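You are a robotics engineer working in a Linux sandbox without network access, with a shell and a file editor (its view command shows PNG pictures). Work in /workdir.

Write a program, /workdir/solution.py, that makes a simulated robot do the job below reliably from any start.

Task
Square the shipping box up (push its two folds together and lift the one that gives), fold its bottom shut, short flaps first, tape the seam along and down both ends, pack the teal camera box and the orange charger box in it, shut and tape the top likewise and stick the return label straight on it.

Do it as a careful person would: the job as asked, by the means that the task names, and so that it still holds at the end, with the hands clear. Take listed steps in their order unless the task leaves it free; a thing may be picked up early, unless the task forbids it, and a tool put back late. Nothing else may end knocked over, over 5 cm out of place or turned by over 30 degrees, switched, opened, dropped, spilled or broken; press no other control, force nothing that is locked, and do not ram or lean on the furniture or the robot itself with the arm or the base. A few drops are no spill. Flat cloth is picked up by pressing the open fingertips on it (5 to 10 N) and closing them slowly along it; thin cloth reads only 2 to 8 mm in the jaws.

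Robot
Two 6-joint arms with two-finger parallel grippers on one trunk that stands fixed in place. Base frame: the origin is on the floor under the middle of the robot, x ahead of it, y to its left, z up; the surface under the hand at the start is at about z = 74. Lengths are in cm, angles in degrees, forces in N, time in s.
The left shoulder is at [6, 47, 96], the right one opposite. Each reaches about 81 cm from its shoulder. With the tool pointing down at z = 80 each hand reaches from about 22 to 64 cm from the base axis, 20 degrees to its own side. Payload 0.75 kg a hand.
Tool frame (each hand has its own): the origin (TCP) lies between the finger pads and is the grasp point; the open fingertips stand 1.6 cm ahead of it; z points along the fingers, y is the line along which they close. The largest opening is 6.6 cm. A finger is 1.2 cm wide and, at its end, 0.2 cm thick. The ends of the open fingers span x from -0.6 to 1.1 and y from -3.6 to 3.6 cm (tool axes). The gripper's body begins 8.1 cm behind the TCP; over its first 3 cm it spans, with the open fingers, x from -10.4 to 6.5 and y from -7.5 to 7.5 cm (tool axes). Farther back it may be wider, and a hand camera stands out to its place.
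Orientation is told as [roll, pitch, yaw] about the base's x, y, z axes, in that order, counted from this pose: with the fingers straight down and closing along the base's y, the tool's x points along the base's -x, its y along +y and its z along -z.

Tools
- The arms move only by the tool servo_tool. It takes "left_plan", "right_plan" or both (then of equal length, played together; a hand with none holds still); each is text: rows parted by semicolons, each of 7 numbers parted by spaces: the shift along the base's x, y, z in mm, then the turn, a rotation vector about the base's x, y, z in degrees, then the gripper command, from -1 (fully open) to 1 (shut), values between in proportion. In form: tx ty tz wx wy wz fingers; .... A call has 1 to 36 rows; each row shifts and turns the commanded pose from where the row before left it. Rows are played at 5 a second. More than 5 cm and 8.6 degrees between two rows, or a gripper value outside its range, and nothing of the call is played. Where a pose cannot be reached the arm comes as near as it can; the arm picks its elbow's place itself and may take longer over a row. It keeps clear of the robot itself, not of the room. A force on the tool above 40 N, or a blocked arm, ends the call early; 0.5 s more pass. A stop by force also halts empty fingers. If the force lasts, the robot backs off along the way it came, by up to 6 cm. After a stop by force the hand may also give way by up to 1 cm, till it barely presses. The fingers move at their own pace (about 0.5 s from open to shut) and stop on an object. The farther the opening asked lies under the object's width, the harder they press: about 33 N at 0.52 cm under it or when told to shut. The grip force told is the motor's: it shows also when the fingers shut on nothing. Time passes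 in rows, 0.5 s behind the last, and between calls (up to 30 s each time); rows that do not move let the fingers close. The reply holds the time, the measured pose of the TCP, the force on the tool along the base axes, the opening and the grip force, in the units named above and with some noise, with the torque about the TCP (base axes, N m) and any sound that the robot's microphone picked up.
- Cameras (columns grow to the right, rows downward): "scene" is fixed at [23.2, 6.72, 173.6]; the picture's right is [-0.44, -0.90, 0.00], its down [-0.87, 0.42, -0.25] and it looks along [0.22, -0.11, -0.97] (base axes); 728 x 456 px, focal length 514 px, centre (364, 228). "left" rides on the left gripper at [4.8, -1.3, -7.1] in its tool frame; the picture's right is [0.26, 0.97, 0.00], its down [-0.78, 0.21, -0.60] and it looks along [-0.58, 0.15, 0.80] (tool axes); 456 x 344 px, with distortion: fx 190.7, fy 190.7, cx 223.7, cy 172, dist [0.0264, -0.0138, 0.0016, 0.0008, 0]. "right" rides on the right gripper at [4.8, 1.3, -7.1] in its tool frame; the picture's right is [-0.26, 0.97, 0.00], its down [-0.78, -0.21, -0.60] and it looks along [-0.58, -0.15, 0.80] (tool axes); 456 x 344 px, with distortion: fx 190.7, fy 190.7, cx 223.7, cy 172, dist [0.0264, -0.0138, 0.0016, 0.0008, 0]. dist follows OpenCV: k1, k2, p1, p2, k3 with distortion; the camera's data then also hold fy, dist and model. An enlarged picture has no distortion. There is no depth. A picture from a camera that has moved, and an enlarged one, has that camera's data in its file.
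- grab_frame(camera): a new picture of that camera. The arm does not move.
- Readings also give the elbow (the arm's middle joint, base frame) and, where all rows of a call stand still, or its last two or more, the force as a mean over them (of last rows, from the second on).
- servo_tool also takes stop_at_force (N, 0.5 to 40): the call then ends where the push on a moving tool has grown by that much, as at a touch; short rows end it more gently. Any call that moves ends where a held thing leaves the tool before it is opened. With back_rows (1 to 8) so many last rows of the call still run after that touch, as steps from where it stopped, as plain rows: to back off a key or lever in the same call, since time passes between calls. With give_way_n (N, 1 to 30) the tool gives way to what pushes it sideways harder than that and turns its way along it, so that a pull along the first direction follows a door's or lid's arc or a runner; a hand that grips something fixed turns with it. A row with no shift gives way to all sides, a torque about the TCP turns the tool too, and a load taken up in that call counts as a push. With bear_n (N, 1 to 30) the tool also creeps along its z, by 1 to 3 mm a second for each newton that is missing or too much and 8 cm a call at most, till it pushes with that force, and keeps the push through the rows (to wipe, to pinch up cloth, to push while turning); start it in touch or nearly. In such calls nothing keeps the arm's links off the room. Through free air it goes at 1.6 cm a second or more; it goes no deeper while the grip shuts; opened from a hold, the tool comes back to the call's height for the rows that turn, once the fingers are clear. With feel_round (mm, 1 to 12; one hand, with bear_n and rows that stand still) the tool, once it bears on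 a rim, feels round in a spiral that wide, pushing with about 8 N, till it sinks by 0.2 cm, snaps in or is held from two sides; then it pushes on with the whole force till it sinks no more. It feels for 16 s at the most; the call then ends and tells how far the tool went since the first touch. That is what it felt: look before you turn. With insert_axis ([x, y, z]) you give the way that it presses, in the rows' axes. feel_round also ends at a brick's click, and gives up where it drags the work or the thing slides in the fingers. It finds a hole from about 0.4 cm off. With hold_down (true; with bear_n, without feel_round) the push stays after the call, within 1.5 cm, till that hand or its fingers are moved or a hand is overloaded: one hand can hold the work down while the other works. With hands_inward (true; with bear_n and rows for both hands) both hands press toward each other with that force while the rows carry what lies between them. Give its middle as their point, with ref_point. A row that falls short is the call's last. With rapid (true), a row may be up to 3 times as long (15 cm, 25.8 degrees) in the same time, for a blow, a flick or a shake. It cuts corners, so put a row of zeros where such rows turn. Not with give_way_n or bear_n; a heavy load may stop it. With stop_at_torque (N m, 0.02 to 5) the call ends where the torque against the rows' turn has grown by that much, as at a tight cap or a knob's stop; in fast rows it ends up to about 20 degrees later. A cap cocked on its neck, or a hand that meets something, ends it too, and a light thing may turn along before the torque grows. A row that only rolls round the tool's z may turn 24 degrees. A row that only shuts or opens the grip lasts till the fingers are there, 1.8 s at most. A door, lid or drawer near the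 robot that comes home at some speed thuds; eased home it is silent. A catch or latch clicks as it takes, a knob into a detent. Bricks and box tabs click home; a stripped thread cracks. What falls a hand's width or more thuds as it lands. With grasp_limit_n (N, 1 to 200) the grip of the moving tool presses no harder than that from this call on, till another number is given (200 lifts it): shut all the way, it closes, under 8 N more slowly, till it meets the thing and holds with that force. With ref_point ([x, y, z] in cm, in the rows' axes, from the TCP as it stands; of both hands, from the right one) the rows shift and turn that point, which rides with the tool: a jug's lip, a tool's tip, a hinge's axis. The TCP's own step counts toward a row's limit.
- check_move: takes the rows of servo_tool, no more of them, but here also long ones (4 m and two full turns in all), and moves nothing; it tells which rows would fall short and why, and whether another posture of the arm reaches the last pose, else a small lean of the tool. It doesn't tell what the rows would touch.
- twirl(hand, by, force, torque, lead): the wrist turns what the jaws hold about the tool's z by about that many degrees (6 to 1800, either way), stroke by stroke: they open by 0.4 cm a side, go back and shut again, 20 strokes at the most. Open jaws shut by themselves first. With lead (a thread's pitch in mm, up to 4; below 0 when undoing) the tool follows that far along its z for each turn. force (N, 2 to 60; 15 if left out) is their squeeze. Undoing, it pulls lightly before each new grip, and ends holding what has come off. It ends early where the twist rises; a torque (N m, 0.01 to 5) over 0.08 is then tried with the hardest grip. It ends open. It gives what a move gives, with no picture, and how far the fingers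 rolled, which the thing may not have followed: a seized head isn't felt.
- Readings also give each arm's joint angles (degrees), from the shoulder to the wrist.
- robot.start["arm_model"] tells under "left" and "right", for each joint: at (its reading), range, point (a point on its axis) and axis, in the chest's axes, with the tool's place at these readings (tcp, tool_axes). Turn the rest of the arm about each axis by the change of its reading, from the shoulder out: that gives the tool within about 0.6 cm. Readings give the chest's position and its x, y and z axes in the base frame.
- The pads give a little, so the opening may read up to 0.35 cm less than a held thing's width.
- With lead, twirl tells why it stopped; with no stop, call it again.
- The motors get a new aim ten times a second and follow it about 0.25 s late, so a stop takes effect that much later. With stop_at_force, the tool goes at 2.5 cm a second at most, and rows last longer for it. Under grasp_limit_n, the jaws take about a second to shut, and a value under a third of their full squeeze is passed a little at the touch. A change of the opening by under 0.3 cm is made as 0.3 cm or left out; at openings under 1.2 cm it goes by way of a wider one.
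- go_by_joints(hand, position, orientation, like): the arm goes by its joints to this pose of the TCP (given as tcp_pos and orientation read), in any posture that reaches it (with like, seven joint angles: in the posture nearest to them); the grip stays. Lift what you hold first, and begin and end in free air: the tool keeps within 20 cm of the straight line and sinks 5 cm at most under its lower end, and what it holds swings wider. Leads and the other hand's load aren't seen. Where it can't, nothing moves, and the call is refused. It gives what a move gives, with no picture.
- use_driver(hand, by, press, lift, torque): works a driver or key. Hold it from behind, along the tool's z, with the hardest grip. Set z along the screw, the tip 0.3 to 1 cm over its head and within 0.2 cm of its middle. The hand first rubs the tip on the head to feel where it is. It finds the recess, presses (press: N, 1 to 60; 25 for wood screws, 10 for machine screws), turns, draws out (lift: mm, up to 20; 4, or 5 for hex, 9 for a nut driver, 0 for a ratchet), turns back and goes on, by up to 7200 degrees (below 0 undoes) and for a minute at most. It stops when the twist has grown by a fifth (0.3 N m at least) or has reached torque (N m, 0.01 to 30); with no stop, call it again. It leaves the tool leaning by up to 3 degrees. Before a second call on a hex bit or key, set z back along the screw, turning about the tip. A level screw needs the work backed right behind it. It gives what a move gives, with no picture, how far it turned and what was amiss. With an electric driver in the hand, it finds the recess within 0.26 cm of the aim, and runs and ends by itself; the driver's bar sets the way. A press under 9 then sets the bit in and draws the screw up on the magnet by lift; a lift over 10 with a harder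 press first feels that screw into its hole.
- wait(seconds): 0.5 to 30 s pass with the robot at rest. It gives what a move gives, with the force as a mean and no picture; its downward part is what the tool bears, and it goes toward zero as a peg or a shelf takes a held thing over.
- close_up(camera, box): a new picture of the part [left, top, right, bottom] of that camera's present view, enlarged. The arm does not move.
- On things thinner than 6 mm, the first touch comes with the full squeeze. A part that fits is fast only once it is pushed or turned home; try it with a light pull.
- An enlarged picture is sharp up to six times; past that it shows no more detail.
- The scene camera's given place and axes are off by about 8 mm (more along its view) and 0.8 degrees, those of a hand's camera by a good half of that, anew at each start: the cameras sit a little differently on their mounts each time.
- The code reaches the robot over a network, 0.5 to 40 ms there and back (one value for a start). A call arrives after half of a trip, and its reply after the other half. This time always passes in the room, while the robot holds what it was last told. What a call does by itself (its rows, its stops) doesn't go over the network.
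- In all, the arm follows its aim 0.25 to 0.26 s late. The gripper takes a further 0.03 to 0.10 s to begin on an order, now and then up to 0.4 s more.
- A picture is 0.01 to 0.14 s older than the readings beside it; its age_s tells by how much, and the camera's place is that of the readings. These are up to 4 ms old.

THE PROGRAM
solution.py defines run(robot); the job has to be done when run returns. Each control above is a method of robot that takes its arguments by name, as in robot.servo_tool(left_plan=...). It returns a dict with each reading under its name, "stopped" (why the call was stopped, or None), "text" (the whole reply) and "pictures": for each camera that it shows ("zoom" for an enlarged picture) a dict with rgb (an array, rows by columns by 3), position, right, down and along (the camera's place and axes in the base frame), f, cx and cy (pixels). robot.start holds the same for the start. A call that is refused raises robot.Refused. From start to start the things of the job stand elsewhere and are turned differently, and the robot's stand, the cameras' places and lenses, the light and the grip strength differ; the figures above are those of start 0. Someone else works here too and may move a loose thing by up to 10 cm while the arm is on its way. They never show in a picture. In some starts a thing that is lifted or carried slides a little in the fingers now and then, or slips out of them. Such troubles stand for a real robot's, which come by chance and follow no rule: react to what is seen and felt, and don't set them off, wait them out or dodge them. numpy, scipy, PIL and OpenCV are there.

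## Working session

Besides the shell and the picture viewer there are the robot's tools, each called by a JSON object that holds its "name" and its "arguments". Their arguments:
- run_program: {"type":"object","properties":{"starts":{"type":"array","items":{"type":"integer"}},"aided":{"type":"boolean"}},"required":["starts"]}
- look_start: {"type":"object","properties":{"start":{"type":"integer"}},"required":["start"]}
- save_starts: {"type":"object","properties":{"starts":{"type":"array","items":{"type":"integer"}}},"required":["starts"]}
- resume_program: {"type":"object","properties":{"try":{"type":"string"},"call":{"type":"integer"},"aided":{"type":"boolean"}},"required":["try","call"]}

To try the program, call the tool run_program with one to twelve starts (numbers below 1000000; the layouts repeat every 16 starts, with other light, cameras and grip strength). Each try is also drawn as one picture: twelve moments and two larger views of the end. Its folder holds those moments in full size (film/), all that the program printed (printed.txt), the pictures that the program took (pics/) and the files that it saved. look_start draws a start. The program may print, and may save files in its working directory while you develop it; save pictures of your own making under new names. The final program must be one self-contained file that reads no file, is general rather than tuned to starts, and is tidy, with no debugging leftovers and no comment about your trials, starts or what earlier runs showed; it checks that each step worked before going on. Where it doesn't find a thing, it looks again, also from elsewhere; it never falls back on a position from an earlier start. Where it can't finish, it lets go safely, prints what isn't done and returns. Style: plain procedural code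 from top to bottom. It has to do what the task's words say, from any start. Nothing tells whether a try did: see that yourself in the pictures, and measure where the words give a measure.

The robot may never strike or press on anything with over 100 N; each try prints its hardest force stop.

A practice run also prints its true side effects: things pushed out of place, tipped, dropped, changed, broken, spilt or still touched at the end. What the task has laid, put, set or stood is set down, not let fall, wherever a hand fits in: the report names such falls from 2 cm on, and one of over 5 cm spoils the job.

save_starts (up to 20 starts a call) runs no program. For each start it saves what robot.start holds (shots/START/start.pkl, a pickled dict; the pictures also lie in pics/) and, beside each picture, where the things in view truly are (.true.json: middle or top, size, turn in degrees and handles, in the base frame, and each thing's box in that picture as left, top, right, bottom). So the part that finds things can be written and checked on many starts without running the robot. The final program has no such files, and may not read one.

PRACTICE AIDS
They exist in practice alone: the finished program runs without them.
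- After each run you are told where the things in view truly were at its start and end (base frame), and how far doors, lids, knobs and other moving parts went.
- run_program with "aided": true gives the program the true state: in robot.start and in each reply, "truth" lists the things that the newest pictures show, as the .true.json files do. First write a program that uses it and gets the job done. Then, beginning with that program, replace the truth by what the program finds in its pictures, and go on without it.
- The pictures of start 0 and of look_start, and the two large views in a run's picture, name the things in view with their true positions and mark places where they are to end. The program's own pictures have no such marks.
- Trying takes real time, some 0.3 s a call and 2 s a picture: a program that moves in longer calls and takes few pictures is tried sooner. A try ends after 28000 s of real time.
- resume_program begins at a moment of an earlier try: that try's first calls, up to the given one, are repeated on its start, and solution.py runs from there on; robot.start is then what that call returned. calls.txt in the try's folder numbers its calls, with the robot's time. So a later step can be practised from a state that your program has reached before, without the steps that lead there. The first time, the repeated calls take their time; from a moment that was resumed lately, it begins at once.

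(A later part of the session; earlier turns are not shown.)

```bash
cd /workdir && grep -n "^def " solution.py | sed -n '60,200p' | tr '\n' ' ' | cut -c1-6000; echo; sed -n '1400,1592p' solution.py
```

```text
635:def prepare(shot): 659:def pixels_of(shot, points): 664:def colours(shot, points): 671:def outline(faces): 683:def in_sight(points, screens, eye): 692:def match(shots, shape, c, yaw, level, shifts=np.zeros((1, 3))): 709:def without(shot, shape, c, yaw): 718:def grid(reach, step): 723:def locate(shots, shape, c, yaw, reach, turns, allowed=None): 746:def shaped(faces, marks=None): 755:def slab(x, y, z): 762:def disc(x, y, z, radius): 766:def carton(wall, near=FLAT, far=FLAT): 780:def box_faces(box): 788:def tape_edges(height): 793:def box_shape(box): 808:def label_sheet(height): 812:def label_feeder(): 817:def tape_gun(side): 839:def shape_of(name): 848:def frame(name=BOX): 854:def middle_of(name): 861:def apart(points, name): 871:def table_shade(shot): 883:def coloured(name, shots): 896:def read_walls(shots, c, yaw): 907:def read_flap(shots, c, yaw, k): 922:def tape_shows(shots, c, yaw): 928:def other_states(box, flaps): 935:def find(name, shots, reach, turns, flaps=()): 968:def views(point, radius, cameras, free): 981:def see(name, cameras=('scene',), free=(), reach=11.5, turns=25, flaps=()): 993:def is_sealed(): 997:def see_box(free=HANDS): 1003:def see_item(name): 1007:def seek_gun(): 1018:def see_gun(): 1028:def still_there(name, *cameras): 1041:def follow(name, *cameras): 1049:def span_inside(name): 1061:def is_packed(name): 1070:def label_waits(): 1080:def label_on_box(): 1091:def table_edge(shots, c, out): 1101:def survey(): 1138:def lean(toward, degrees): 1143:def leeway(pos, axes, *things): 1149:def merit(hand, way, enough=5): 1154:def either_roll(hand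, tips, z, **side): 1161:def rectangle(length, width, z): 1166:def way_of_box(to, yaw): 1183:def drag_flat(to, yaw): 1215:def bend_back_flap(): 1242:def pinning(c, u, v): 1254:def crack_walls(): 1287:def on_fold(knee, u, a, side, forked): 1301:def push_folds(): 1339:def stand_up(to, yaw): 1366:def carry(to, yaw): 1389:def turn_over(to, yaw): 1418:def crease_short_flaps(to, yaw): 1449:def on_short_flap(hand, c, u, rim, a, off=0., hold=False): 1469:def fold_short_flaps(hold): 1490:def long_flaps(): 1494:def pinching(hand, c, u, rim, style, a, back=0.): 1501:def pinch_long_flaps(then, to, yaw): 1526:def spread_long_flaps(to, yaw, most=None): 1538:def on_long_flap(hand, c, u, rim, a, off=0.): 1549:def push_long_flap(hand, rest): 1560:def hold_seam(): 1574:def shut_bottom(to, yaw): 1592:def shut_top(): 1607:def gun_axes(m, psi): 1612:def raising(g, yaw): 1624:def pivoting(g, yaw, side): 1634:def grip_gun(): 1639:def release_gun(place): 1646:def turn_gun(): 1675:def take_gun(): 1690:def return_gun(): 1700:def use_gun(work): 1723:def tape_seam(aside): 1808:def holding_item(name, place, along, tilt, up=0., cant=0.): 1815:def move_item(name, tilts, lift, drop): 1837:def set_aside(name, to, yaw): 1841:def pack(name, slot, height): 1853:def holding_label(tip, along, tilt, roll): 1861:def take_label(): 1879:def stick_label(roll): 1906:def room_for(wish, yaws, clear, borne, wrists=()): 1922:def flat_room(wish, yaws, wedging): 1931:def standing_room(wish, yaw, clear=(), wrists=(), borne=22.4): 1935:def folding_place(): 1939:def taping_place(): 1944:def off_by(name, to, yaw): 1951:def make_room(): 1969:def slide_flat(to, yaw, stay=False): 1984:def loosen_creases(): 1994:def square_up(): 2010:def stand_box(): 2021:def fold_bottom_short_flaps(): 2032:def tape(): 2050:def seal_bottom(): 2055:def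 turn_upright(): 2062:def open_top(): 2068:def pack_item(name, slot, height=0.): 2075:def pack_teal(): 2079:def pack_orange(): 2087:def seal_top(): 2096:def put_label(): 2114:def attempt(step, times=4): 2129:def run(robot): 

        move(**{hand: [(*holding(hand, *place), OPEN, -squeeze * SIDE[hand] * frame()[2]) for place in places]
                for hand in HANDS}, **options)
    rolling = [(1, a, 0, .8) for a in range(0, 181, 10)]
    ready(**{hand: [holding(hand, *place) for place in ((0, 0, 2, 8), (0, 0, 0, 0), *rolling)] for hand in HANDS})
    still_there(BOX)
    both([(0, 0, 2, 4), (0, 0, .8, 0)], step=2)
    both([(0, 0, 0, 0)], step=.4)
    both([(0, 0, 0, 0), (0, 0, 0, .8)], 10, step=.4)
    S['at'][BOX] = to, yaw
    for k in range(0, len(rolling), 5):
        both(rolling[k:k + 5], 10, step=1.2, twist=5)
    S['box'] = dict(rim=UPRIGHT, wall=90, flaps=FLAT, taped=False, passes=0)
    both([(1, 180, 0, -.7)], 10, step=.4)
    both([(1, 180, *off) for off in ((0, -.7), (1.5, 0), (2, 6), (7, 14))], step=1.2)


# ---------------------------------------------------------------- folding the flaps

def crease_short_flaps(to, yaw):
    """Pinch both short flaps, pull the box square in its place, and bend them in so far that they keep it square."""
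    (c, u, _), rim, flaps = frame(), S['box']['rim'], S['box']['flaps']
    first, skew, spin = dict(zip(HANDS, flaps[1::2])), S['box']['wall'] - 90, wrap(yaw - bearing(u))

    def holding(hand, part, a, back=0., up=0.):
        along = turn(Z, spin * part) @ u
        across = turn(Z, skew * (1 - part)) @ np.cross(along, Z)
        m = turn(across, SIDE[hand] * a)
        axes = tool(lean(-SIDE[hand] * across, 50 if hand == 'left' else 36), x=Z)
        hinge = c + (to - c) * part + SIDE[hand] * 11.2 * along + (2.7 + SIDE[hand] * .5) * across + (rim + up) * Z
        return hinge + m @ (6 * Z - back * axes[:, 2]), m @ axes
    ways = {hand: [holding(hand, 0, a, 7), holding(hand, 0, a)] + [holding(hand, *place, 0, up) for *place, up in
                                                                   ((0, a, .4), (1, a, .4), (1, a, 0), *((1, k, 0) for k in (10, 20, 32)))]
            for hand, a in first.items()}
    ready(**ways)
    still_there(BOX)
    move(**{hand: [(None, None, OPEN), way[1]] for hand, way in ways.items()}, step=2)
    move(**{hand: [(None, None, SHUT)] * 4 for hand in HANDS})
    for hand in HANDS:
        pinch(hand, *CARD, 'a short flap')
    move(**{hand: way[2:5] for hand, way in ways.items()}, step=.7, twist=3)
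    S['at'][BOX] = to, yaw
    for k in (5, 6, 7):
        move(**{hand: [(*way[k], None, -3 * SIDE[hand] * heading(yaw))] for hand, way in ways.items()}, step=.4, twist=3)
    call('wait', seconds=3)
    S['box'].update(wall=90, flaps=(flaps[0], 18, flaps[2], 18))
    move(**{hand: [(*holding(hand, 1, 18), None, FREE), *[(None, None, gap(4))] * 3, holding(hand, 1, 18, 7)] for hand in HANDS},
         step=1.5, twist=4)


def on_short_flap(hand, c, u, rim, a, off=0., hold=False):
    """The pose and push of a hand whose shut fingertips bear on its short flap at angle a, or stand off it.

    A hand that is to hold the flap ends near the hinge and leant back, out of the long flaps' way."""
    out = SIDE[hand] * u
    if hold:
        a = min(a, 124)
        radius, slant = np.interp(a, (0, 40, 100), (7, 6, 4.3)), np.interp(a, (0, 100), (30, 44))
    else:
        radius = np.interp(a, (0, 40), (6.4, 5.2) if hand == 'left' else (6.6, 5.5))
        slant = np.interp(a, (0, 90, 150), (30, 22, 0) if hand == 'left' else (8, 12, 0))
    outer = out * cos(a) + Z * sin(a)
    tip = c + 11.2 * out + (2.5 + .7 * hold) * np.cross(u, Z) + (rim - .3) * Z + radius * (Z * cos(a) - out * sin(a)) + (.6 + off) * outer
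    axes = tool(lean(-out, slant), x=-out)
    if hand == 'right':
        axes = turn(u, -np.interp(a, (0, 80, 120), (28, 12, 0))) @ axes
    axes = leaning(hand, tip, axes)
    return at_tip(tip, axes), axes, None, -outer * (0 if off else np.interp(a, (0, 12, 40, 90), (2, 6, 5.5, 3)))


def fold_short_flaps(hold):
    """Push both short flaps in at once, so far down into the box that they spring back to about level.

    With hold, the near flap meets what is packed before that, and the left hand stays on it."""
    (c, u, _), rim, flaps = frame(), S['box']['rim'], S['box']['flaps']
    first = dict(zip(HANDS, np.clip(flaps[1::2], 0, 90)))
    at = lambda hand, a, off=0.: on_short_flap(hand, c, u, rim, max(a, first[hand]), off, hold and hand == 'left')
    angles = range(0, 151, 10)
    ready(**{hand: [(at(hand, 0, 4)[0] + 3 * Z, at(hand, 0, 7)[1])] + [at(hand, a) for a in angles] for hand in HANDS})
    still_there(BOX)
    move(**{hand: [(*at(hand, 0, 4)[:2], SHUT), at(hand, 0, 1)] for hand in HANDS}, step=1.5)
    for part in (angles[:4], angles[4:10], angles[10:]):
        move(**{hand: [at(hand, a) for a in part] for hand in HANDS}, step=.7)
    S['box']['flaps'] = (flaps[0], 96, flaps[2], 96)
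    call('wait', seconds=20)
    move(**{hand: [at(hand, a, .1) for a in (140, 120, 100, 90)] + [at(hand, 90, 6), at(hand, 80, 10)]
            for hand in HANDS[hold:]}, step=1.5)
    if hold:
        go('left', push=-11 * Z)


def long_flaps():
    return dict(left=S['box']['flaps'][2], right=S['box']['flaps'][0])


def pinching(hand, c, u, rim, style, a, back=0.):
    """The pose in which a hand has its long flap, standing at angle a, between the fingers."""
    roll, slant = style
    m, axes = turn(u, -SIDE[hand] * a), tool(lean(-u, slant), x=roll * u)
    return c + (2.8 + 4 * SIDE[hand]) * u + SIDE[hand] * 8.2 * np.cross(u, Z) + rim * Z + m @ (5.5 * Z - back * axes[:, 2]), m @ axes


def pinch_long_flaps(then, to, yaw):
    """Pinch long flaps and slide the box to its place, ready to bend them to these angles.

    Gives a function for a hand's pose there, with its flap at some angle."""
    (c, u, _), rim, angles = frame(), S['box']['rim'], long_flaps()
    styles, ways, box_at = {}, {}, way_of_box(to, yaw)
    for hand in then:
        choices = {style: [pinching(hand, c, u, rim, style, angles[hand], 7)]
                   + [pinching(hand, *box_at(part), rim + up, style, angles[hand])
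                      for part, up in ((0, 0), *((k / 5, .5) for k in range(6)), (1, 0))]
                   + [pinching(hand, to, heading(yaw), rim, style, a) for a in np.linspace(angles[hand], then[hand], 5)]
                   for style in ((1, 12), (1, 6), (1, 28), (-1, 28))}
        styles[hand] = max(choices, key=lambda style: min(posture(hand, choices[style])[1], 14))
        ways[hand] = choices[styles[hand]]
    ready(**ways)
    still_there(BOX)
    move(**{hand: [(None, None, OPEN), way[1]] for hand, way in ways.items()}, step=2)
    move(**{hand: [(None, None, SHUT)] * 4 for hand in ways})
    for hand in ways:
        pinch(hand, *CARD, 'a long flap')
    move(**{hand: way[2:9] for hand, way in ways.items()}, step=.7, twist=3)
    S['at'][BOX] = to, yaw
    return lambda hand, a, back=0.: pinching(hand, to, heading(yaw), rim, styles[hand], a, back)


def spread_long_flaps(to, yaw, most=None):
    """Slide the box to its place by its long flaps; with most, bend them outward so far, so that a hand fits in between."""
    angles = long_flaps()
    far = {hand: min(a, most or a) for hand, a in angles.items()}
    rest = {hand: .55 * far[hand] + .45 * a for hand, a in angles.items()}
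    at = pinch_long_flaps(far, to, yaw)
    move(**{hand: [at(hand, a) for a in (*np.linspace(angles[hand], far[hand], 5), *np.linspace(far[hand], rest[hand], 3))]
            for hand in HANDS}, step=.6, twist=4)
    S['box']['flaps'] = (rest['right'], S['box']['flaps'][1], rest['left'], S['box']['flaps'][3])
    move(**{hand: [(None, None, gap(4.5))] * 3 + [at(hand, rest[hand], 7)] for hand in HANDS}, step=2)


def on_long_flap(hand, c, u, rim, a, off=0.):
    """The pose and push of a hand whose shut fingertips bear on its long flap at angle a, or stand off it."""
    out = SIDE[hand] * np.cross(u, Z)
    axes = tool(lean(unit(-out - .1 * u), np.interp(a, (-45, 40), (75, 55))), x=-Z)
    radius = np.interp(a, (-40, 0, 40, 90), (6.2, 6.8, 6.4, 5.7) if hand == 'left' else (6.2, 6.5, 5.7, 4.3))
    outer = out * cos(a) + Z * sin(a)
    along = np.interp(a, (30, 80), (2, 5.5 if hand == 'left' else 0))
    tip = c + along * u + 8.2 * out + rim * Z + radius * (Z * cos(a) - out * sin(a)) + (np.interp(a, (40, 90), (.4, .75)) + off) * outer
    return at_tip(tip, axes), axes, None, -outer * (0 if off else np.interp(a, (-40, 0, 80, 90), (1, 2, 4, 6 if rim > UPRIGHT else 10)))


def push_long_flap(hand, rest):
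    """Push a long flap down from where it rests, and stay on it."""
    c, u, v = frame()
    at = lambda a, off=0.: on_long_flap(hand, c, u, S['box']['rim'], a, off)
    way = [at(a) for a in (*np.arange(rest, 85, 10), 90)]
    ready(**{hand: [(at(rest, 5)[0] + 5 * Z + 3 * SIDE[hand] * v, way[0][1]), *way]})
    move(**{hand: [(*at(rest, 4)[:2], SHUT), at(rest, 1)]}, step=1.5)
    for part in filter(None, (way[:4], way[4:])):
        move(**{hand: part}, step=.5)


def hold_seam():
    """Move the left fingertips onto the seam, where they hold both long flaps, and take the right hand away."""
    S['box']['flaps'] = CLOSED
    c, u, v = frame()
    for _ in range(3):
        here, spot = S['goal']['left'][0], on_long_flap('left', c, u, S['box']['rim'], 90)[0] - 4.2 * v
        if abs((spot - here) @ v) > .7:
            move(left=[(here + 1.1 * Z, None, None, FREE), (spot + 1.1 * Z,), (spot, None, None, -5 * Z)], step=.5)
            c, u, v = follow(BOX, 'scene')
    here = S['goal']['right'][0]
    move(right=[(here + .7 * Z - v, None, None, FREE), (here + 3 * Z - 4 * v,), (here + 10 * Z - 8 * v,)], step=1.5)
    go('left', push=-10 * Z)


def shut_bottom(to, yaw):
    """Crease the long flaps of the light, empty box, and fold them one after the other while the other hand holds it."""
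    rests, most, pinched = long_flaps(), dict(right=55, left=-5), {}
    if rests['left'] < 0:
        at = pinch_long_flaps(most, to, yaw)
        for hand, far in most.items():
            move(**{hand: [at(hand, a) for a in np.linspace(rests[hand], far, 7)]}, step=.6, twist=4)
            call('wait', seconds=10 if hand == 'right' else 1)
            rests[hand] = .55 * far + .45 * rests[hand]
            pinched[hand] = min(rests[hand], 10)
            move(**{hand: [(*at(hand, pinched[hand]), None, -5 * Z if hand == 'right' else FREE)]}, step=1.5, twist=5)
    for hand in HANDS:
        if pinched:
            move(**{hand: [(None, None, None, FREE), *[(None, None, gap(4.5))] * 3, at(hand, pinched[hand], 7)]}, step=1.5)
        push_long_flap(hand, min(rests[hand], 25))
    hold_seam()


def shut_top():
```

```bash
cd /workdir && ls runs/128_start226/pics | grep png | tail -48 | tr '\n' ' '; ls runs/128_start226/film; cat mont.py | head -30
```

```text
662_zoom.png 663_zoom.png 664_zoom.png 665_zoom.png 666_zoom.png 667_zoom.png 670_zoom.png 671_zoom.png 676_zoom.png 677_zoom.png 697_zoom.png 698_zoom.png 699_zoom.png 700_zoom.png 701_zoom.png 702_zoom.png 707_zoom.png 718_zoom.png 719_zoom.png 720_zoom.png 725_zoom.png 753_zoom.png 759_zoom.png 760_zoom.png 766_zoom.png 767_zoom.png 768_zoom.png 773_zoom.png 785_zoom.png 786_zoom.png 787_zoom.png 792_zoom.png 824_zoom.png 825_zoom.png 826_zoom.png 832_zoom.png 843_zoom.png 844_zoom.png 845_zoom.png 850_zoom.png 860_zoom.png 861_zoom.png 862_zoom.png 868_zoom.png 879_zoom.png 880_zoom.png 881_zoom.png 886_zoom.png 00_0s.png
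01_47s.png
02_113s.png
03_162s.png
04_260s.png
05_366s.png
06_587s.png
07_815s.png
08_1003s.png
09_1174s.png
10_1450s.png
11_1668s.png
import sys,os
from PIL import Image,ImageDraw
out,cols,h=sys.argv[1],int(sys.argv[2]),float(sys.argv[3]); h=int(344*h) if h<5 else int(h)
ims=[]
for f in sys.argv[4:]:
    i=Image.open(f).convert('RGB'); i=i.resize((int(i.width*h/i.height),h),Image.LANCZOS)
    if f.endswith(('_zl.png','_zr.png','_l.png','_r.png')) and os.environ.get('FLIP','1')=='1': i=i.rotate(180)
    d=ImageDraw.Draw(i); t=os.path.basename(f)[:-4]; t=(f.split('/')[-2].split('start')[-1]+' '+t) if os.environ.get('ST') else t
    d.rectangle([0,0,6*len(t)+2,11],fill=0); d.text((1,0),t,fill=(255,255,0)); ims.append(i)
rows=[ims[i:i+cols] for i in range(0,len(ims),cols)]
M=Image.new('RGB',(max(sum(i.width for i in r) for r in rows),h*len(rows)))
for y,r in enumerate(rows):
    x=0
    for i in r: M.paste(i,(x,y*h)); x+=i.width
M.save(out)
```

```bash
cd /workdir && P=runs/128_start226/pics; FLIP=0 python3 mont.py pics/m.png 5 300 $(for n in 697 698 699 700 701 702 707 718 719 720 725 753 759 760 766 767 768 773 785 786; do echo $P/${n}_zoom.png; done); sed -n '1906,1950p;2030,2066p' solution.py; sed -n '893,1047p' solution.py
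```

```text
def room_for(wish, yaws, clear, borne, wrists=()):
    """The box's place and heading, near those wished for, at which there is room for a piece of work.

    Given in the box's axes are points that have to stay clear, to lie on the table, and to be reached by the left wrist."""
    places = np.append(wish, S['table']) + grid(14, .5)

    def costs(yaw):
        at = lambda points: places[:, None] + np.reshape(points, (-1, 3)) @ [heading(yaw), heading(yaw - 90), Z]
        x, y, z = np.moveaxis(at(clear) - S['table'] * Z, -1, 0)
        lacks = (x + 1 - S['foot'](y) - .7 * z, (2 - apart(at(clear), LABEL)) * (z < 9), (1.5 - apart(at(clear), GUN)) * (z < 7),
                 (21 - x) * (z < 10), S['near'] + 1 - at(borne)[..., 0], np.linalg.norm(at(wrists) - S['shoulder']['left'], axis=-1) - 57)
        return np.linalg.norm(places[:, :2] - wish, axis=1) + .3 * abs(yaw - yaws[0]) + 6 * sum(lack.max(1, initial=0) for lack in lacks)
    yaw = min(yaws, key=lambda yaw: costs(yaw).min())
    return places[costs(yaw).argmin()], yaw


def flat_room(wish, yaws, wedging):
    """Where the flat box has room for a finger to get under its flap, or for its folds to be pushed."""
    card = [(along, across, 0) for along in (11, 2, -8, -18, -27) for across in (0, 6.5, 13.1)]
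    if wedging:
        return room_for(wish, yaws, card + [(-16, -21, 5)], [(-16, -14.3, 0)], [(12.9, 0, 17.7)])
    return room_for(wish, yaws, card + [(-30, 3, 0), (-31.5, 5, 4), (19, 5.5, 7), (19, 10, 8), (25, 1, 3), (-3, -19, 5)],
                    [(-16, -5, 0), (-8.3, -9, 0)], [(12.9, 0, 17.7), (10.1, -5.4, 17.1)])


def standing_room(wish, yaw, clear=(), wrists=(), borne=22.4):
    return room_for(wish, (yaw,), rectangle(22.4, 16.4, 0) + list(clear), rectangle(borne, 8, 0), wrists)


def folding_place():
    return standing_room((42, -6), 160, borne=17)


def taping_place():
    rim = S['box']['rim']
    return standing_room((42, -11) if rim > UPRIGHT else (44, -11.5), 174, clear=[(-24, 0, rim + 6), (21, 0, 0)])


def off_by(name, to, yaw):
    """How far a thing is from this pose, with 3 degrees counting as a centimetre."""
    return max(np.linalg.norm((S['at'][name][0] - to)[:2]), abs(wrap(S['at'][name][1] - yaw, 180)) / 3)


# ---------------------------------------------------------------- the job



def tape():
    """With the left hand on the shut flaps, tape the seam; where the tape doesn't catch, take the gun anew and aim a little aside."""
    for aside in (0, 1.4, -1.4):
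        see_box(free=('right',))
        expect(long_flaps()['right'] >= 70, 'the long flaps are not shut')
        ran = use_gun(lambda: tape_seam(aside))
        if ran is not None:
            break
    S['box'].update(flaps=CLOSED, taped=S['box']['taped'] or bool(ran))
    move(left=[(None, None, None, FREE), (S['goal']['left'][0] + 4 * Z + 4 * frame()[2],)])
    if np.linalg.norm(S['strayed'][0]) > 3.5 or abs(S['strayed'][1]) > 20 or S['gun side'] < 0:
        use_gun(lambda: True)
    see_box()
    expect(S['box']['taped'], 'no tape shows on the seam')
    S['box']['passes'] += ran or 0
    expect(is_sealed(), 'the tape has not run all the way')


def seal_bottom():
    shut_bottom(*taping_place())
    tape()


def turn_upright():
    if S['box']['rim'] > UPRIGHT:
        clear = [(-8.5, 17, 4), (-8.5, 22, 4), (-2, 22, 5), (13, 0, 0)]
        turn_over(*room_for((38, -8), (178, 182), rectangle(22.4, 16.4, 0) + clear, rectangle(17, 8, 0), [(10.7, 8.2, 35.4)]))
        see_box()


def open_top():
    spread_long_flaps(*standing_room((S['near'] + 13, 1), 180, clear=[(15, 0, 0)], wrists=[(-1.1, 3.8, 24)]), -62)
    see_box()
    expect(max(long_flaps().values()) < -12, 'the long flaps stand in the way')

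    return test


def read_walls(shots, c, yaw):
    """Set the walls' angle that suits the pictures best; gives the box's place with it."""
    slides = np.arange(-5, 5.1, .25)[:, None] * heading(yaw)
    angles = [a for a in S['box']['wall'] + np.arange(-20, 20.1, 2) if a > 2]
    fits = np.array([sum(match(shots, shape, c, yaw, level, slides)[0] for level in (1, 2))
                     for a in angles for shape in [box_shape(dict(S['box'], wall=a))]])
    i, j = np.unravel_index(fits.argmax(), fits.shape)
    S['box']['wall'] = angles[i]
    return c + slides[j]


def read_flap(shots, c, yaw, k):
    """Set the angle of a flap that suits best what the box's other edges leave unexplained."""
    box = S['box']
    faces = box_faces(box)
    others = faces[:4 + k] + faces[5 + k:]
    shots = [without(shot, shaped(faces, others), c, yaw) for shot in shots]

    def fit(flaps):
        faces = box_faces(dict(box, flaps=flaps))
        shape = shaped(faces, faces[4 + k:5 + k])
        likely = 3 * np.exp(-((flaps[k] - box['flaps'][k]) / 20) ** 2)
        return likely + sum(match(shots, shape, c, yaw, level)[2][0] for level in (1, 2))
    box['flaps'] = max(((*box['flaps'][:k], a, *box['flaps'][k + 1:]) for a in range(-111, 150 if k % 2 else 105, 3)), key=fit)


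def tape_shows(shots, c, yaw):
    """Tell whether a strip of tape lies flat along the seam."""
    found = [locate(shots, shaped([], tape_edges(S['box']['rim'] + up)), c, yaw, 1.5, 5) for up in (-.2, .15, .5)]
    return any(clear > .43 and abs((at - c) @ heading(yaw - 90)) < 2 for at, _, clear, _ in found)


def other_states(box, flaps):
    """How else the box may stand than is thought: with its walls skewed, or with long flaps that no hand holds sprung up."""
    if box['flaps'][1] < 86:
        return [dict(wall=wall) for wall in {None: (5, 20, 40, 80), ON_FLAPS: (65, 115), UPRIGHT: ()}[box['rim']]]
    return [dict(flaps=SPRUNG, taped=False)] if 2 in flaps else []


def find(name, shots, reach, turns, flaps=()):
    """Look for a thing in these pictures, near where it should be; tells whether it shows clearly.

    With flaps, the angles of the box's walls and of these of its flaps are read, too."""
    before, fits = S['box'], []
    for change in [{}] + (other_states(before, flaps) if flaps else []):
        S['box'] = {**before, **change}
        c, yaw, clear, seen = locate(shots, shape_of(name), *S['at'][name], reach, turns, coloured(name, shots) if name in SIZES else None)
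        if name == LABEL:
            alone = locate(shots, shaped(label_sheet(7.55)), c, yaw, 3, 35)
            c, yaw, clear, seen = max((c, yaw, clear, seen), alone, key=lambda fit: fit[2])
        if flaps:
            for _ in range(2):
                c, yaw, *_ = locate(shots, shape_of(name), read_walls(shots, c, yaw), yaw, 1, 4)
            S['box']['taped'] = min(before['flaps'][::2]) > 20 and tape_shows(shots, c, yaw)
            for k in flaps:
                if S['box']['taped']:
                    S['box']['flaps'] = CLOSED
                elif k % 2 == 0 or max(S['box']['flaps'][::2]) < 35:
                    read_flap(shots, c, yaw, k)
            c, yaw, clear, seen = locate(shots, shape_of(name), c, yaw, 1, 2)
        fits.append((clear * (seen * len(shots) > .5), (c, yaw), S['box']))
        if fits[-1][0] > ENOUGH[name] + .06:
            break
    clear, place, box = max(fits, key=lambda fit: fit[0])
    if clear < ENOUGH[name]:
        S['box'] = before
        return False
    S['at'][name], S['box'] = place, box
    S['found'].add(name)
    return True


def views(point, radius, cameras, free):
    """Ever more pictures of a place: by these cameras, by the others, then by the free hands from other places."""
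    shots = []
    for k, group in enumerate((cameras, [camera for camera in CAMERAS if camera not in cameras], ('scene', *free), ('scene', *free))):
        for hand in free * (k > 1):
            peer(hand, point, (HOME, INWARD)[k - 2])
        if set(group) & set(free):
            call('wait', seconds=.5)
        shots += filter(None, [look(camera, point, radius + 4 * k) for camera in group])
        if group and shots:
            yield shots


def see(name, cameras=('scene',), free=(), reach=11.5, turns=25, flaps=()):
    """Find a thing anew; those of the cameras that ride on free hands are first turned toward it."""
    point = middle_of(name)
    for hand in free:
        if hand in cameras:
            peer(hand, point)
    for k, shots in enumerate(views(point, RADIUS[name], cameras, free)):
        if find(name, shots, reach + (8 if name in SIZES else 2) * k, min(turns * (1 + k), max(turns, 90)), flaps):
            return frame(name)
    raise Amiss('the %s is not to be seen' % name)


def is_sealed():
    return S['box']['passes'] >= 1


def see_box(free=HANDS):
    """Find the box and, till it is sealed, how its walls and flaps stand; a flap that a hand holds down is taken to be shut."""
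    flaps = (2,) if not S['box']['rim'] else (0, 2, 1, 3) if free == HANDS else () if S['box']['taped'] else (0,)
    return see(BOX, ('scene', *free), free, flaps=() if is_sealed() else flaps)


def see_item(name):
    return see(name, ('scene', 'left'), ('left',), turns=90)


def seek_gun():
    """Look all around for a tape gun that has left the hand: it may lie any way round, and on either side."""
    peer('right', middle_of(GUN))
    for shots in views(middle_of(GUN), 32, ('scene', 'right'), ('right',)):
        fits = {side: locate(shots, tape_gun(side), *S['at'][GUN], 24, 180) for side in (1, -1)}
        side = max(fits, key=lambda side: fits[side][2])
        if fits[side][2] > ENOUGH[GUN] + .08:
            S['at'][GUN], S['gun side'] = fits[side][:2], side
            return


def see_gun():
    """Find the tape gun; if the robot has had it, note how far it has come to lie from its own place."""
    if S['home'] and GUN not in S['found']:
        seek_gun()
    see(GUN, ('scene', 'right'), ('right',))
    if S['home']:
        (c, yaw), (home, home_yaw) = S['at'][GUN], S['home']
        S['strayed'], S['home'] = (c - home, wrap(yaw - home_yaw)), None


def still_there(name, *cameras):
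    """Make sure that a thing has not been moved while the arms were on their way."""
    c, yaw = S['at'][name]
    shots = list(filter(None, [look(camera, middle_of(name), RADIUS[name]) for camera in cameras or ('scene',)]))
    if shots:
        here, _, clear, seen = locate(shots, shape_of(name), c, yaw, 1.5, 4)
        if clear > ENOUGH[name] and np.linalg.norm(here - c) < (1.3 if name == BOX else .7) or seen * len(shots) < .4:
            return
        if name in SIZES or find(name, shots, 11.5, 25) and np.linalg.norm(S['at'][name][0] - c) > 1.3:
            raise Amiss('the %s has been moved' % name)
        S['at'][name] = c, yaw


def follow(name, *cameras):
    """Take up a small shift of a thing that the hands are working on, if the pictures show it."""
    shots = list(filter(None, [look(camera, middle_of(name), RADIUS[name]) for camera in cameras]))
    if shots:
        find(name, shots, 3, 6)
    return frame(name)
```

View /workdir/pics/m.png

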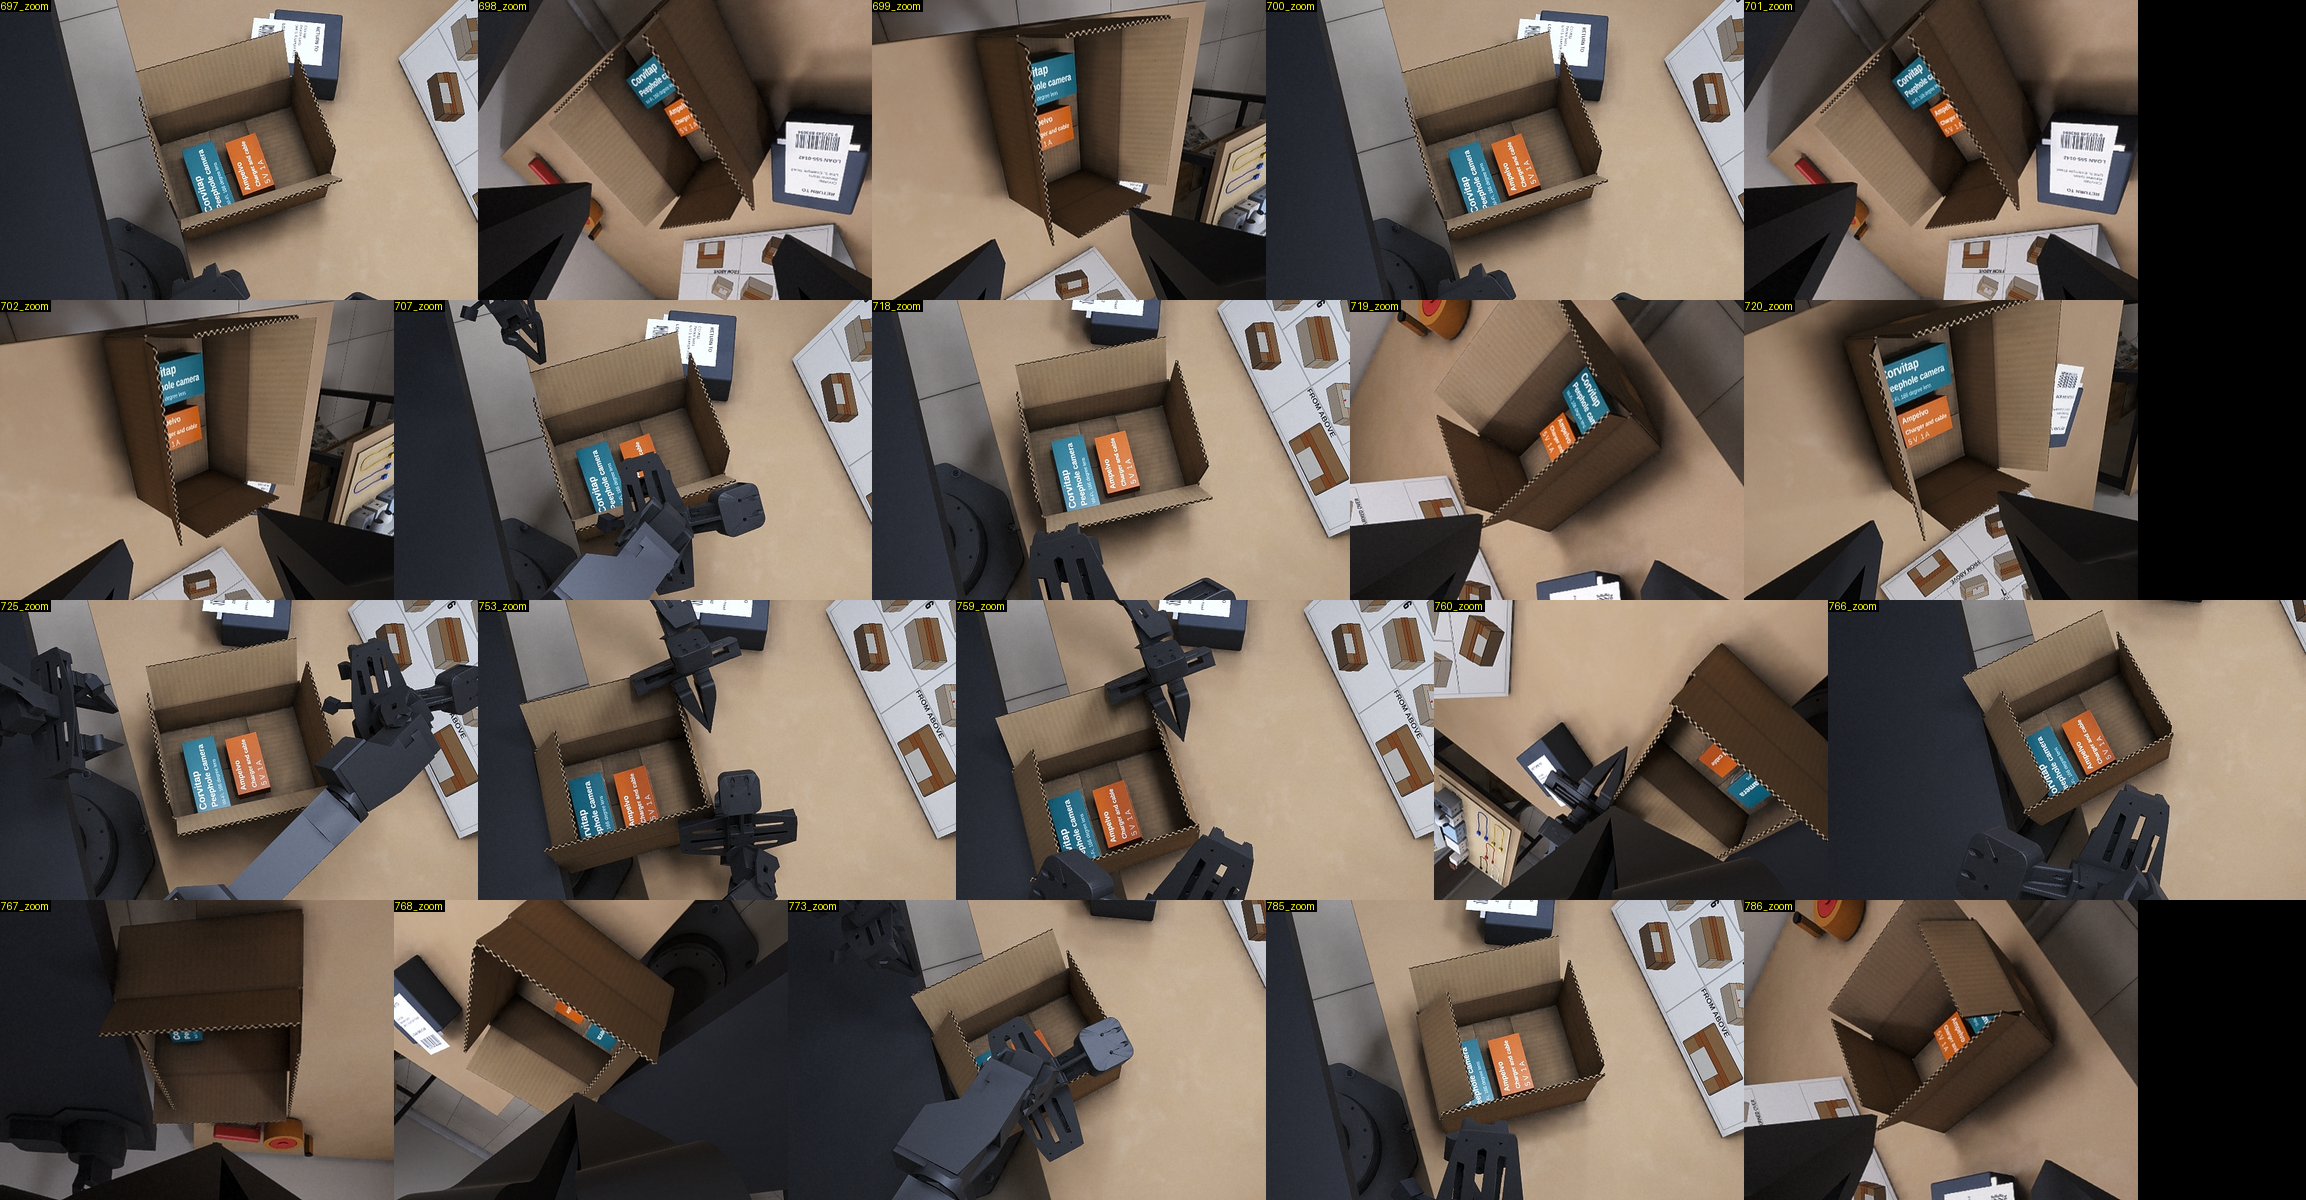

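```bash
cd /workdir && cat build.py dev/once.py dev/all.py; echo ----; cat dev/gx.py | head -60; ls dev; cat e t
```

```text
#!/usr/bin/env python3
"""build.py exp.py [try tag]  -> solution.py = libs + dbg + exp ; prints try and call for resume_program"""
import sys,re,pickle,glob,os
exp=open(sys.argv[1]).read(); res='None'
if len(sys.argv)>2:
    d=sorted(glob.glob(f'runs/{sys.argv[2]}*'))[0]; f=os.path.abspath(f"{d}/state_{sys.argv[3] if len(sys.argv)>3 else 'end'}.pkl")
    print('RESUME',d.split('/')[1],'call',pickle.load(open(f,'rb'))[1]['n']); res=repr(f)
libs=re.search(r'#LIBS (.*)',exp); libs=libs.group(1).split() if libs else ['core','vision','fit','see','steps','job']
open('solution.py','w').write("\n\n".join(open(f'dev/{l}.py').read() for l in libs+['dbg'])+'\nRESUME='+res+'\nRESUME_AT='+repr(sys.argv[3] if len(sys.argv)>3 else None)+'\n'+exp)
compile(open('solution.py').read(),'solution.py','exec')
def exp(robot):
    job(RESUME_AT or 'survey', retry=3)
def exp(robot):
    job()
----
def misplace(home, home_yaw, to_side):
    """Lay a fallen gun right: let it pivot in a light grip till it hangs, spin it, swing its nose out, and lay it in its place."""
    (g, yaw), side = S['at'][GUN], S['gun side']
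    up, end, along = pivoting(g, yaw, side), pivoting(home, home_yaw, to_side)[0], heading(home_yaw)
    top, spin = end + 8 * along + (up[-1][2] + 2 - end[2]) * Z, wrap(home_yaw - yaw + 90 * to_side - 90 * side)

    def way(axes, spin):
        turning = [(up[-1] + 2 * Z + (top - up[-1] - 2 * Z) * k / 6, turn(Z, spin * k / 6) @ axes) for k in range(7)]
        laying = [(end + (top - end) * high, turn(np.cross(along, Z), pitch) @ turning[-1][1])
                  for high, pitch in ((1, 50), (.7, 50), (.45, 40), (.2, 15), (0, 0))]
        return [(pos, axes) for pos in (up[0] + 12 * Z, *up)] + turning + laying
    poses = max((way(tool(lean(heading(yaw), slant), y=roll * heading(yaw + 90)), by)
                 for slant in (0, 15, -15) for roll in (1, -1) for by in (spin, spin - math.copysign(360, spin))),
                key=lambda poses: min(posture('right', poses)[1], 8))
    set_grip('right', OPEN, 1, grasp_limit_n=9)
    ready(right=poses)
    still_there(GUN, 'scene', 'right')
    move(right=poses[1:2], step=1.2)
    grip_gun()
    move(right=poses[2:12], step=1.2)
    call('wait', seconds=2)
    set_grip('right', SHUT, grasp_limit_n=200)
    move(right=poses[12:19], step=1.2, twist=6)
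    move(right=poses[19:], step=1., twist=4)
    release_gun((home, home_yaw))
    S['found'].discard(GUN)



_move = move
def move(**k):
    _move(**k)
    if opening('right') < 5: show('right'); print('    ', true_of(GUN))
def exp(robot):
    S['at'][BOX] = S['at'][BOX][0], 174
    see_gun()
    misplace(np.array([50, -43, S['table']]), 55, -1)
    S['at'][GUN] = np.array([45, -42, S['table']]), 10
    mark('wrong')
    print('use', use_gun(lambda: True), S['strayed'], S['gun side'])
    mark('end'); let_go()
all.py
core.py
dbg.py
e1.py
e10.py
e11.py
e12.py
e13.py
e14.py
e15.py
e16.py
e17.py
e18.py
e19.py
e2.py
e20.py
e21.py
e22.py
e23.py
e24.py
e25.py
e26.py
e27.py
e28.py
e29.py
e3.py
e30.py
e31.py
e32.py
e33.py
e34.py
e35.py
e36.py
e37.py
e38.py
e39.py
e4.py
e40.py
e41.py
e42.py
e43.py
e44.py
e45.py
e46.py
e47.py
e48.py
e49.py
e5.py
e6.py
e7.py
e8.py
e9.py
fit.py
gunlib.py
gx.py
head.py
job.py
lib0.py
once.py
order.py
ov.py
see.py
st.py
steps.py
steps_old.py
stub.py
sub.py
t_ba.py
t_ba2.py
t_ba3.py
t_cal.py
t_cal2.py
t_cal3.py
t_cov.py
t_design.py
t_design2.py
t_e.py
t_edge.py
t_fit.py
t_fk.py
t_flat.py
t_gun.py
t_gun2.py
t_gun3.py
t_gun4.py
t_gun5.py
t_gun6.py
t_gunfit.py
t_in.py
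t_in2.py
t_lay.py
t_mem.py
t_pin.py
t_pl.py
t_reach.py
t_roll.py
t_room.py
t_stiff.py
t_things.py
t_tilt.py
t_top.py
t_top2.py
t_v1.py
t_v2.py
t_v3.py
t_v4.py
t_v5.py
t_v6.py
t_v7.py
t_wall.py
t_z.py
truecam.py
vision.py
vt.py
#!/bin/bash
# e RUN : troubles only
for d in /workdir/runs/$1*; do echo "== $(basename $d) $(grep -h '^MARK end\|^MARK crash' $d/log.txt)"; grep -hE "Trouble|>>|tape [01]|label_on|GAVE|MISS|still|REFUSED|Error" $d/log.txt $d/printed.txt | grep -vE "heard: snap(, rip)* @ tape|heard: (rip, )*snap(, rip)* @ tape|still tape d" | sed 's/(the readings.*@/@/; s/shipping //; s/; the commanded pose.*@/ @/; s/the force on the tool passed its limit/force/; s/ | T.*//' | grep -v "^Trouble: stopped" | cut -c1-130 | tr '\n' ';' ; echo; done
#!/usr/bin/env python3
"""t RUN from to : trace of calls"""
import sys,json,glob,numpy as np
d=sorted(glob.glob(f'/workdir/runs/{sys.argv[1].rstrip(chr(47))}*'))[0]; a,b=int(sys.argv[2]),int(sys.argv[3]); hands=sys.argv[4] if len(sys.argv)>4 else 'lr'
f=lambda v,n=1:' '.join(f'{x:.{n}f}' for x in v); last={}
for l in open(d+'/data.jsonl'):
    j=json.loads(l)
    if a<=j['n']<=b:
        r=j['r']; s=f"{j['n']} {j['by'].split('/')[-1][-22:]}"
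        for h in ('left','right'):
            if h[0] in hands and (j['goal'][h],j['push'][h],r[h+'_width'])!=last.get(h):
                s+=f" |{h[0].upper()} p={f(j['pose'][h])} e={f(np.array(j['pose'][h])-j['goal'][h][0])} F={f(r[h+'_contact_force'],0)} w={r[h+'_width']}"
            last[h]=(j['goal'][h],j['push'][h],r[h+'_width'])
        T={t['name']:t for t in r.get('truth',[])}; ab={'left':'L','right':'R','front':'F','back':'K','wall':'w','top':'t','bottom':'b','flap':''}
        t=T.get('shipping box'); x=(f"{f(t['centre'])} y{t['yaw']:.0f} t{t['tilt']} " if t else '')+' '.join(sorted(''.join(ab[w] for w in n.split()[2:])[::-1]+f"={t['now']:.0f}" for n,t in T.items() if 'now' in t and abs(t['now'])>=1.5 and 'back wall' not in n and 'right wall' not in n))
        if 'red tape gun' in T and 'g' in hands: t=T['red tape gun']; x+=f" G {f(t['centre'])} y{t['yaw']:.0f} t{t['tilt']}"
        print(s,r.get('heard') or '','||'+x if x!=last.get('x') else ''); last['x']=x
```

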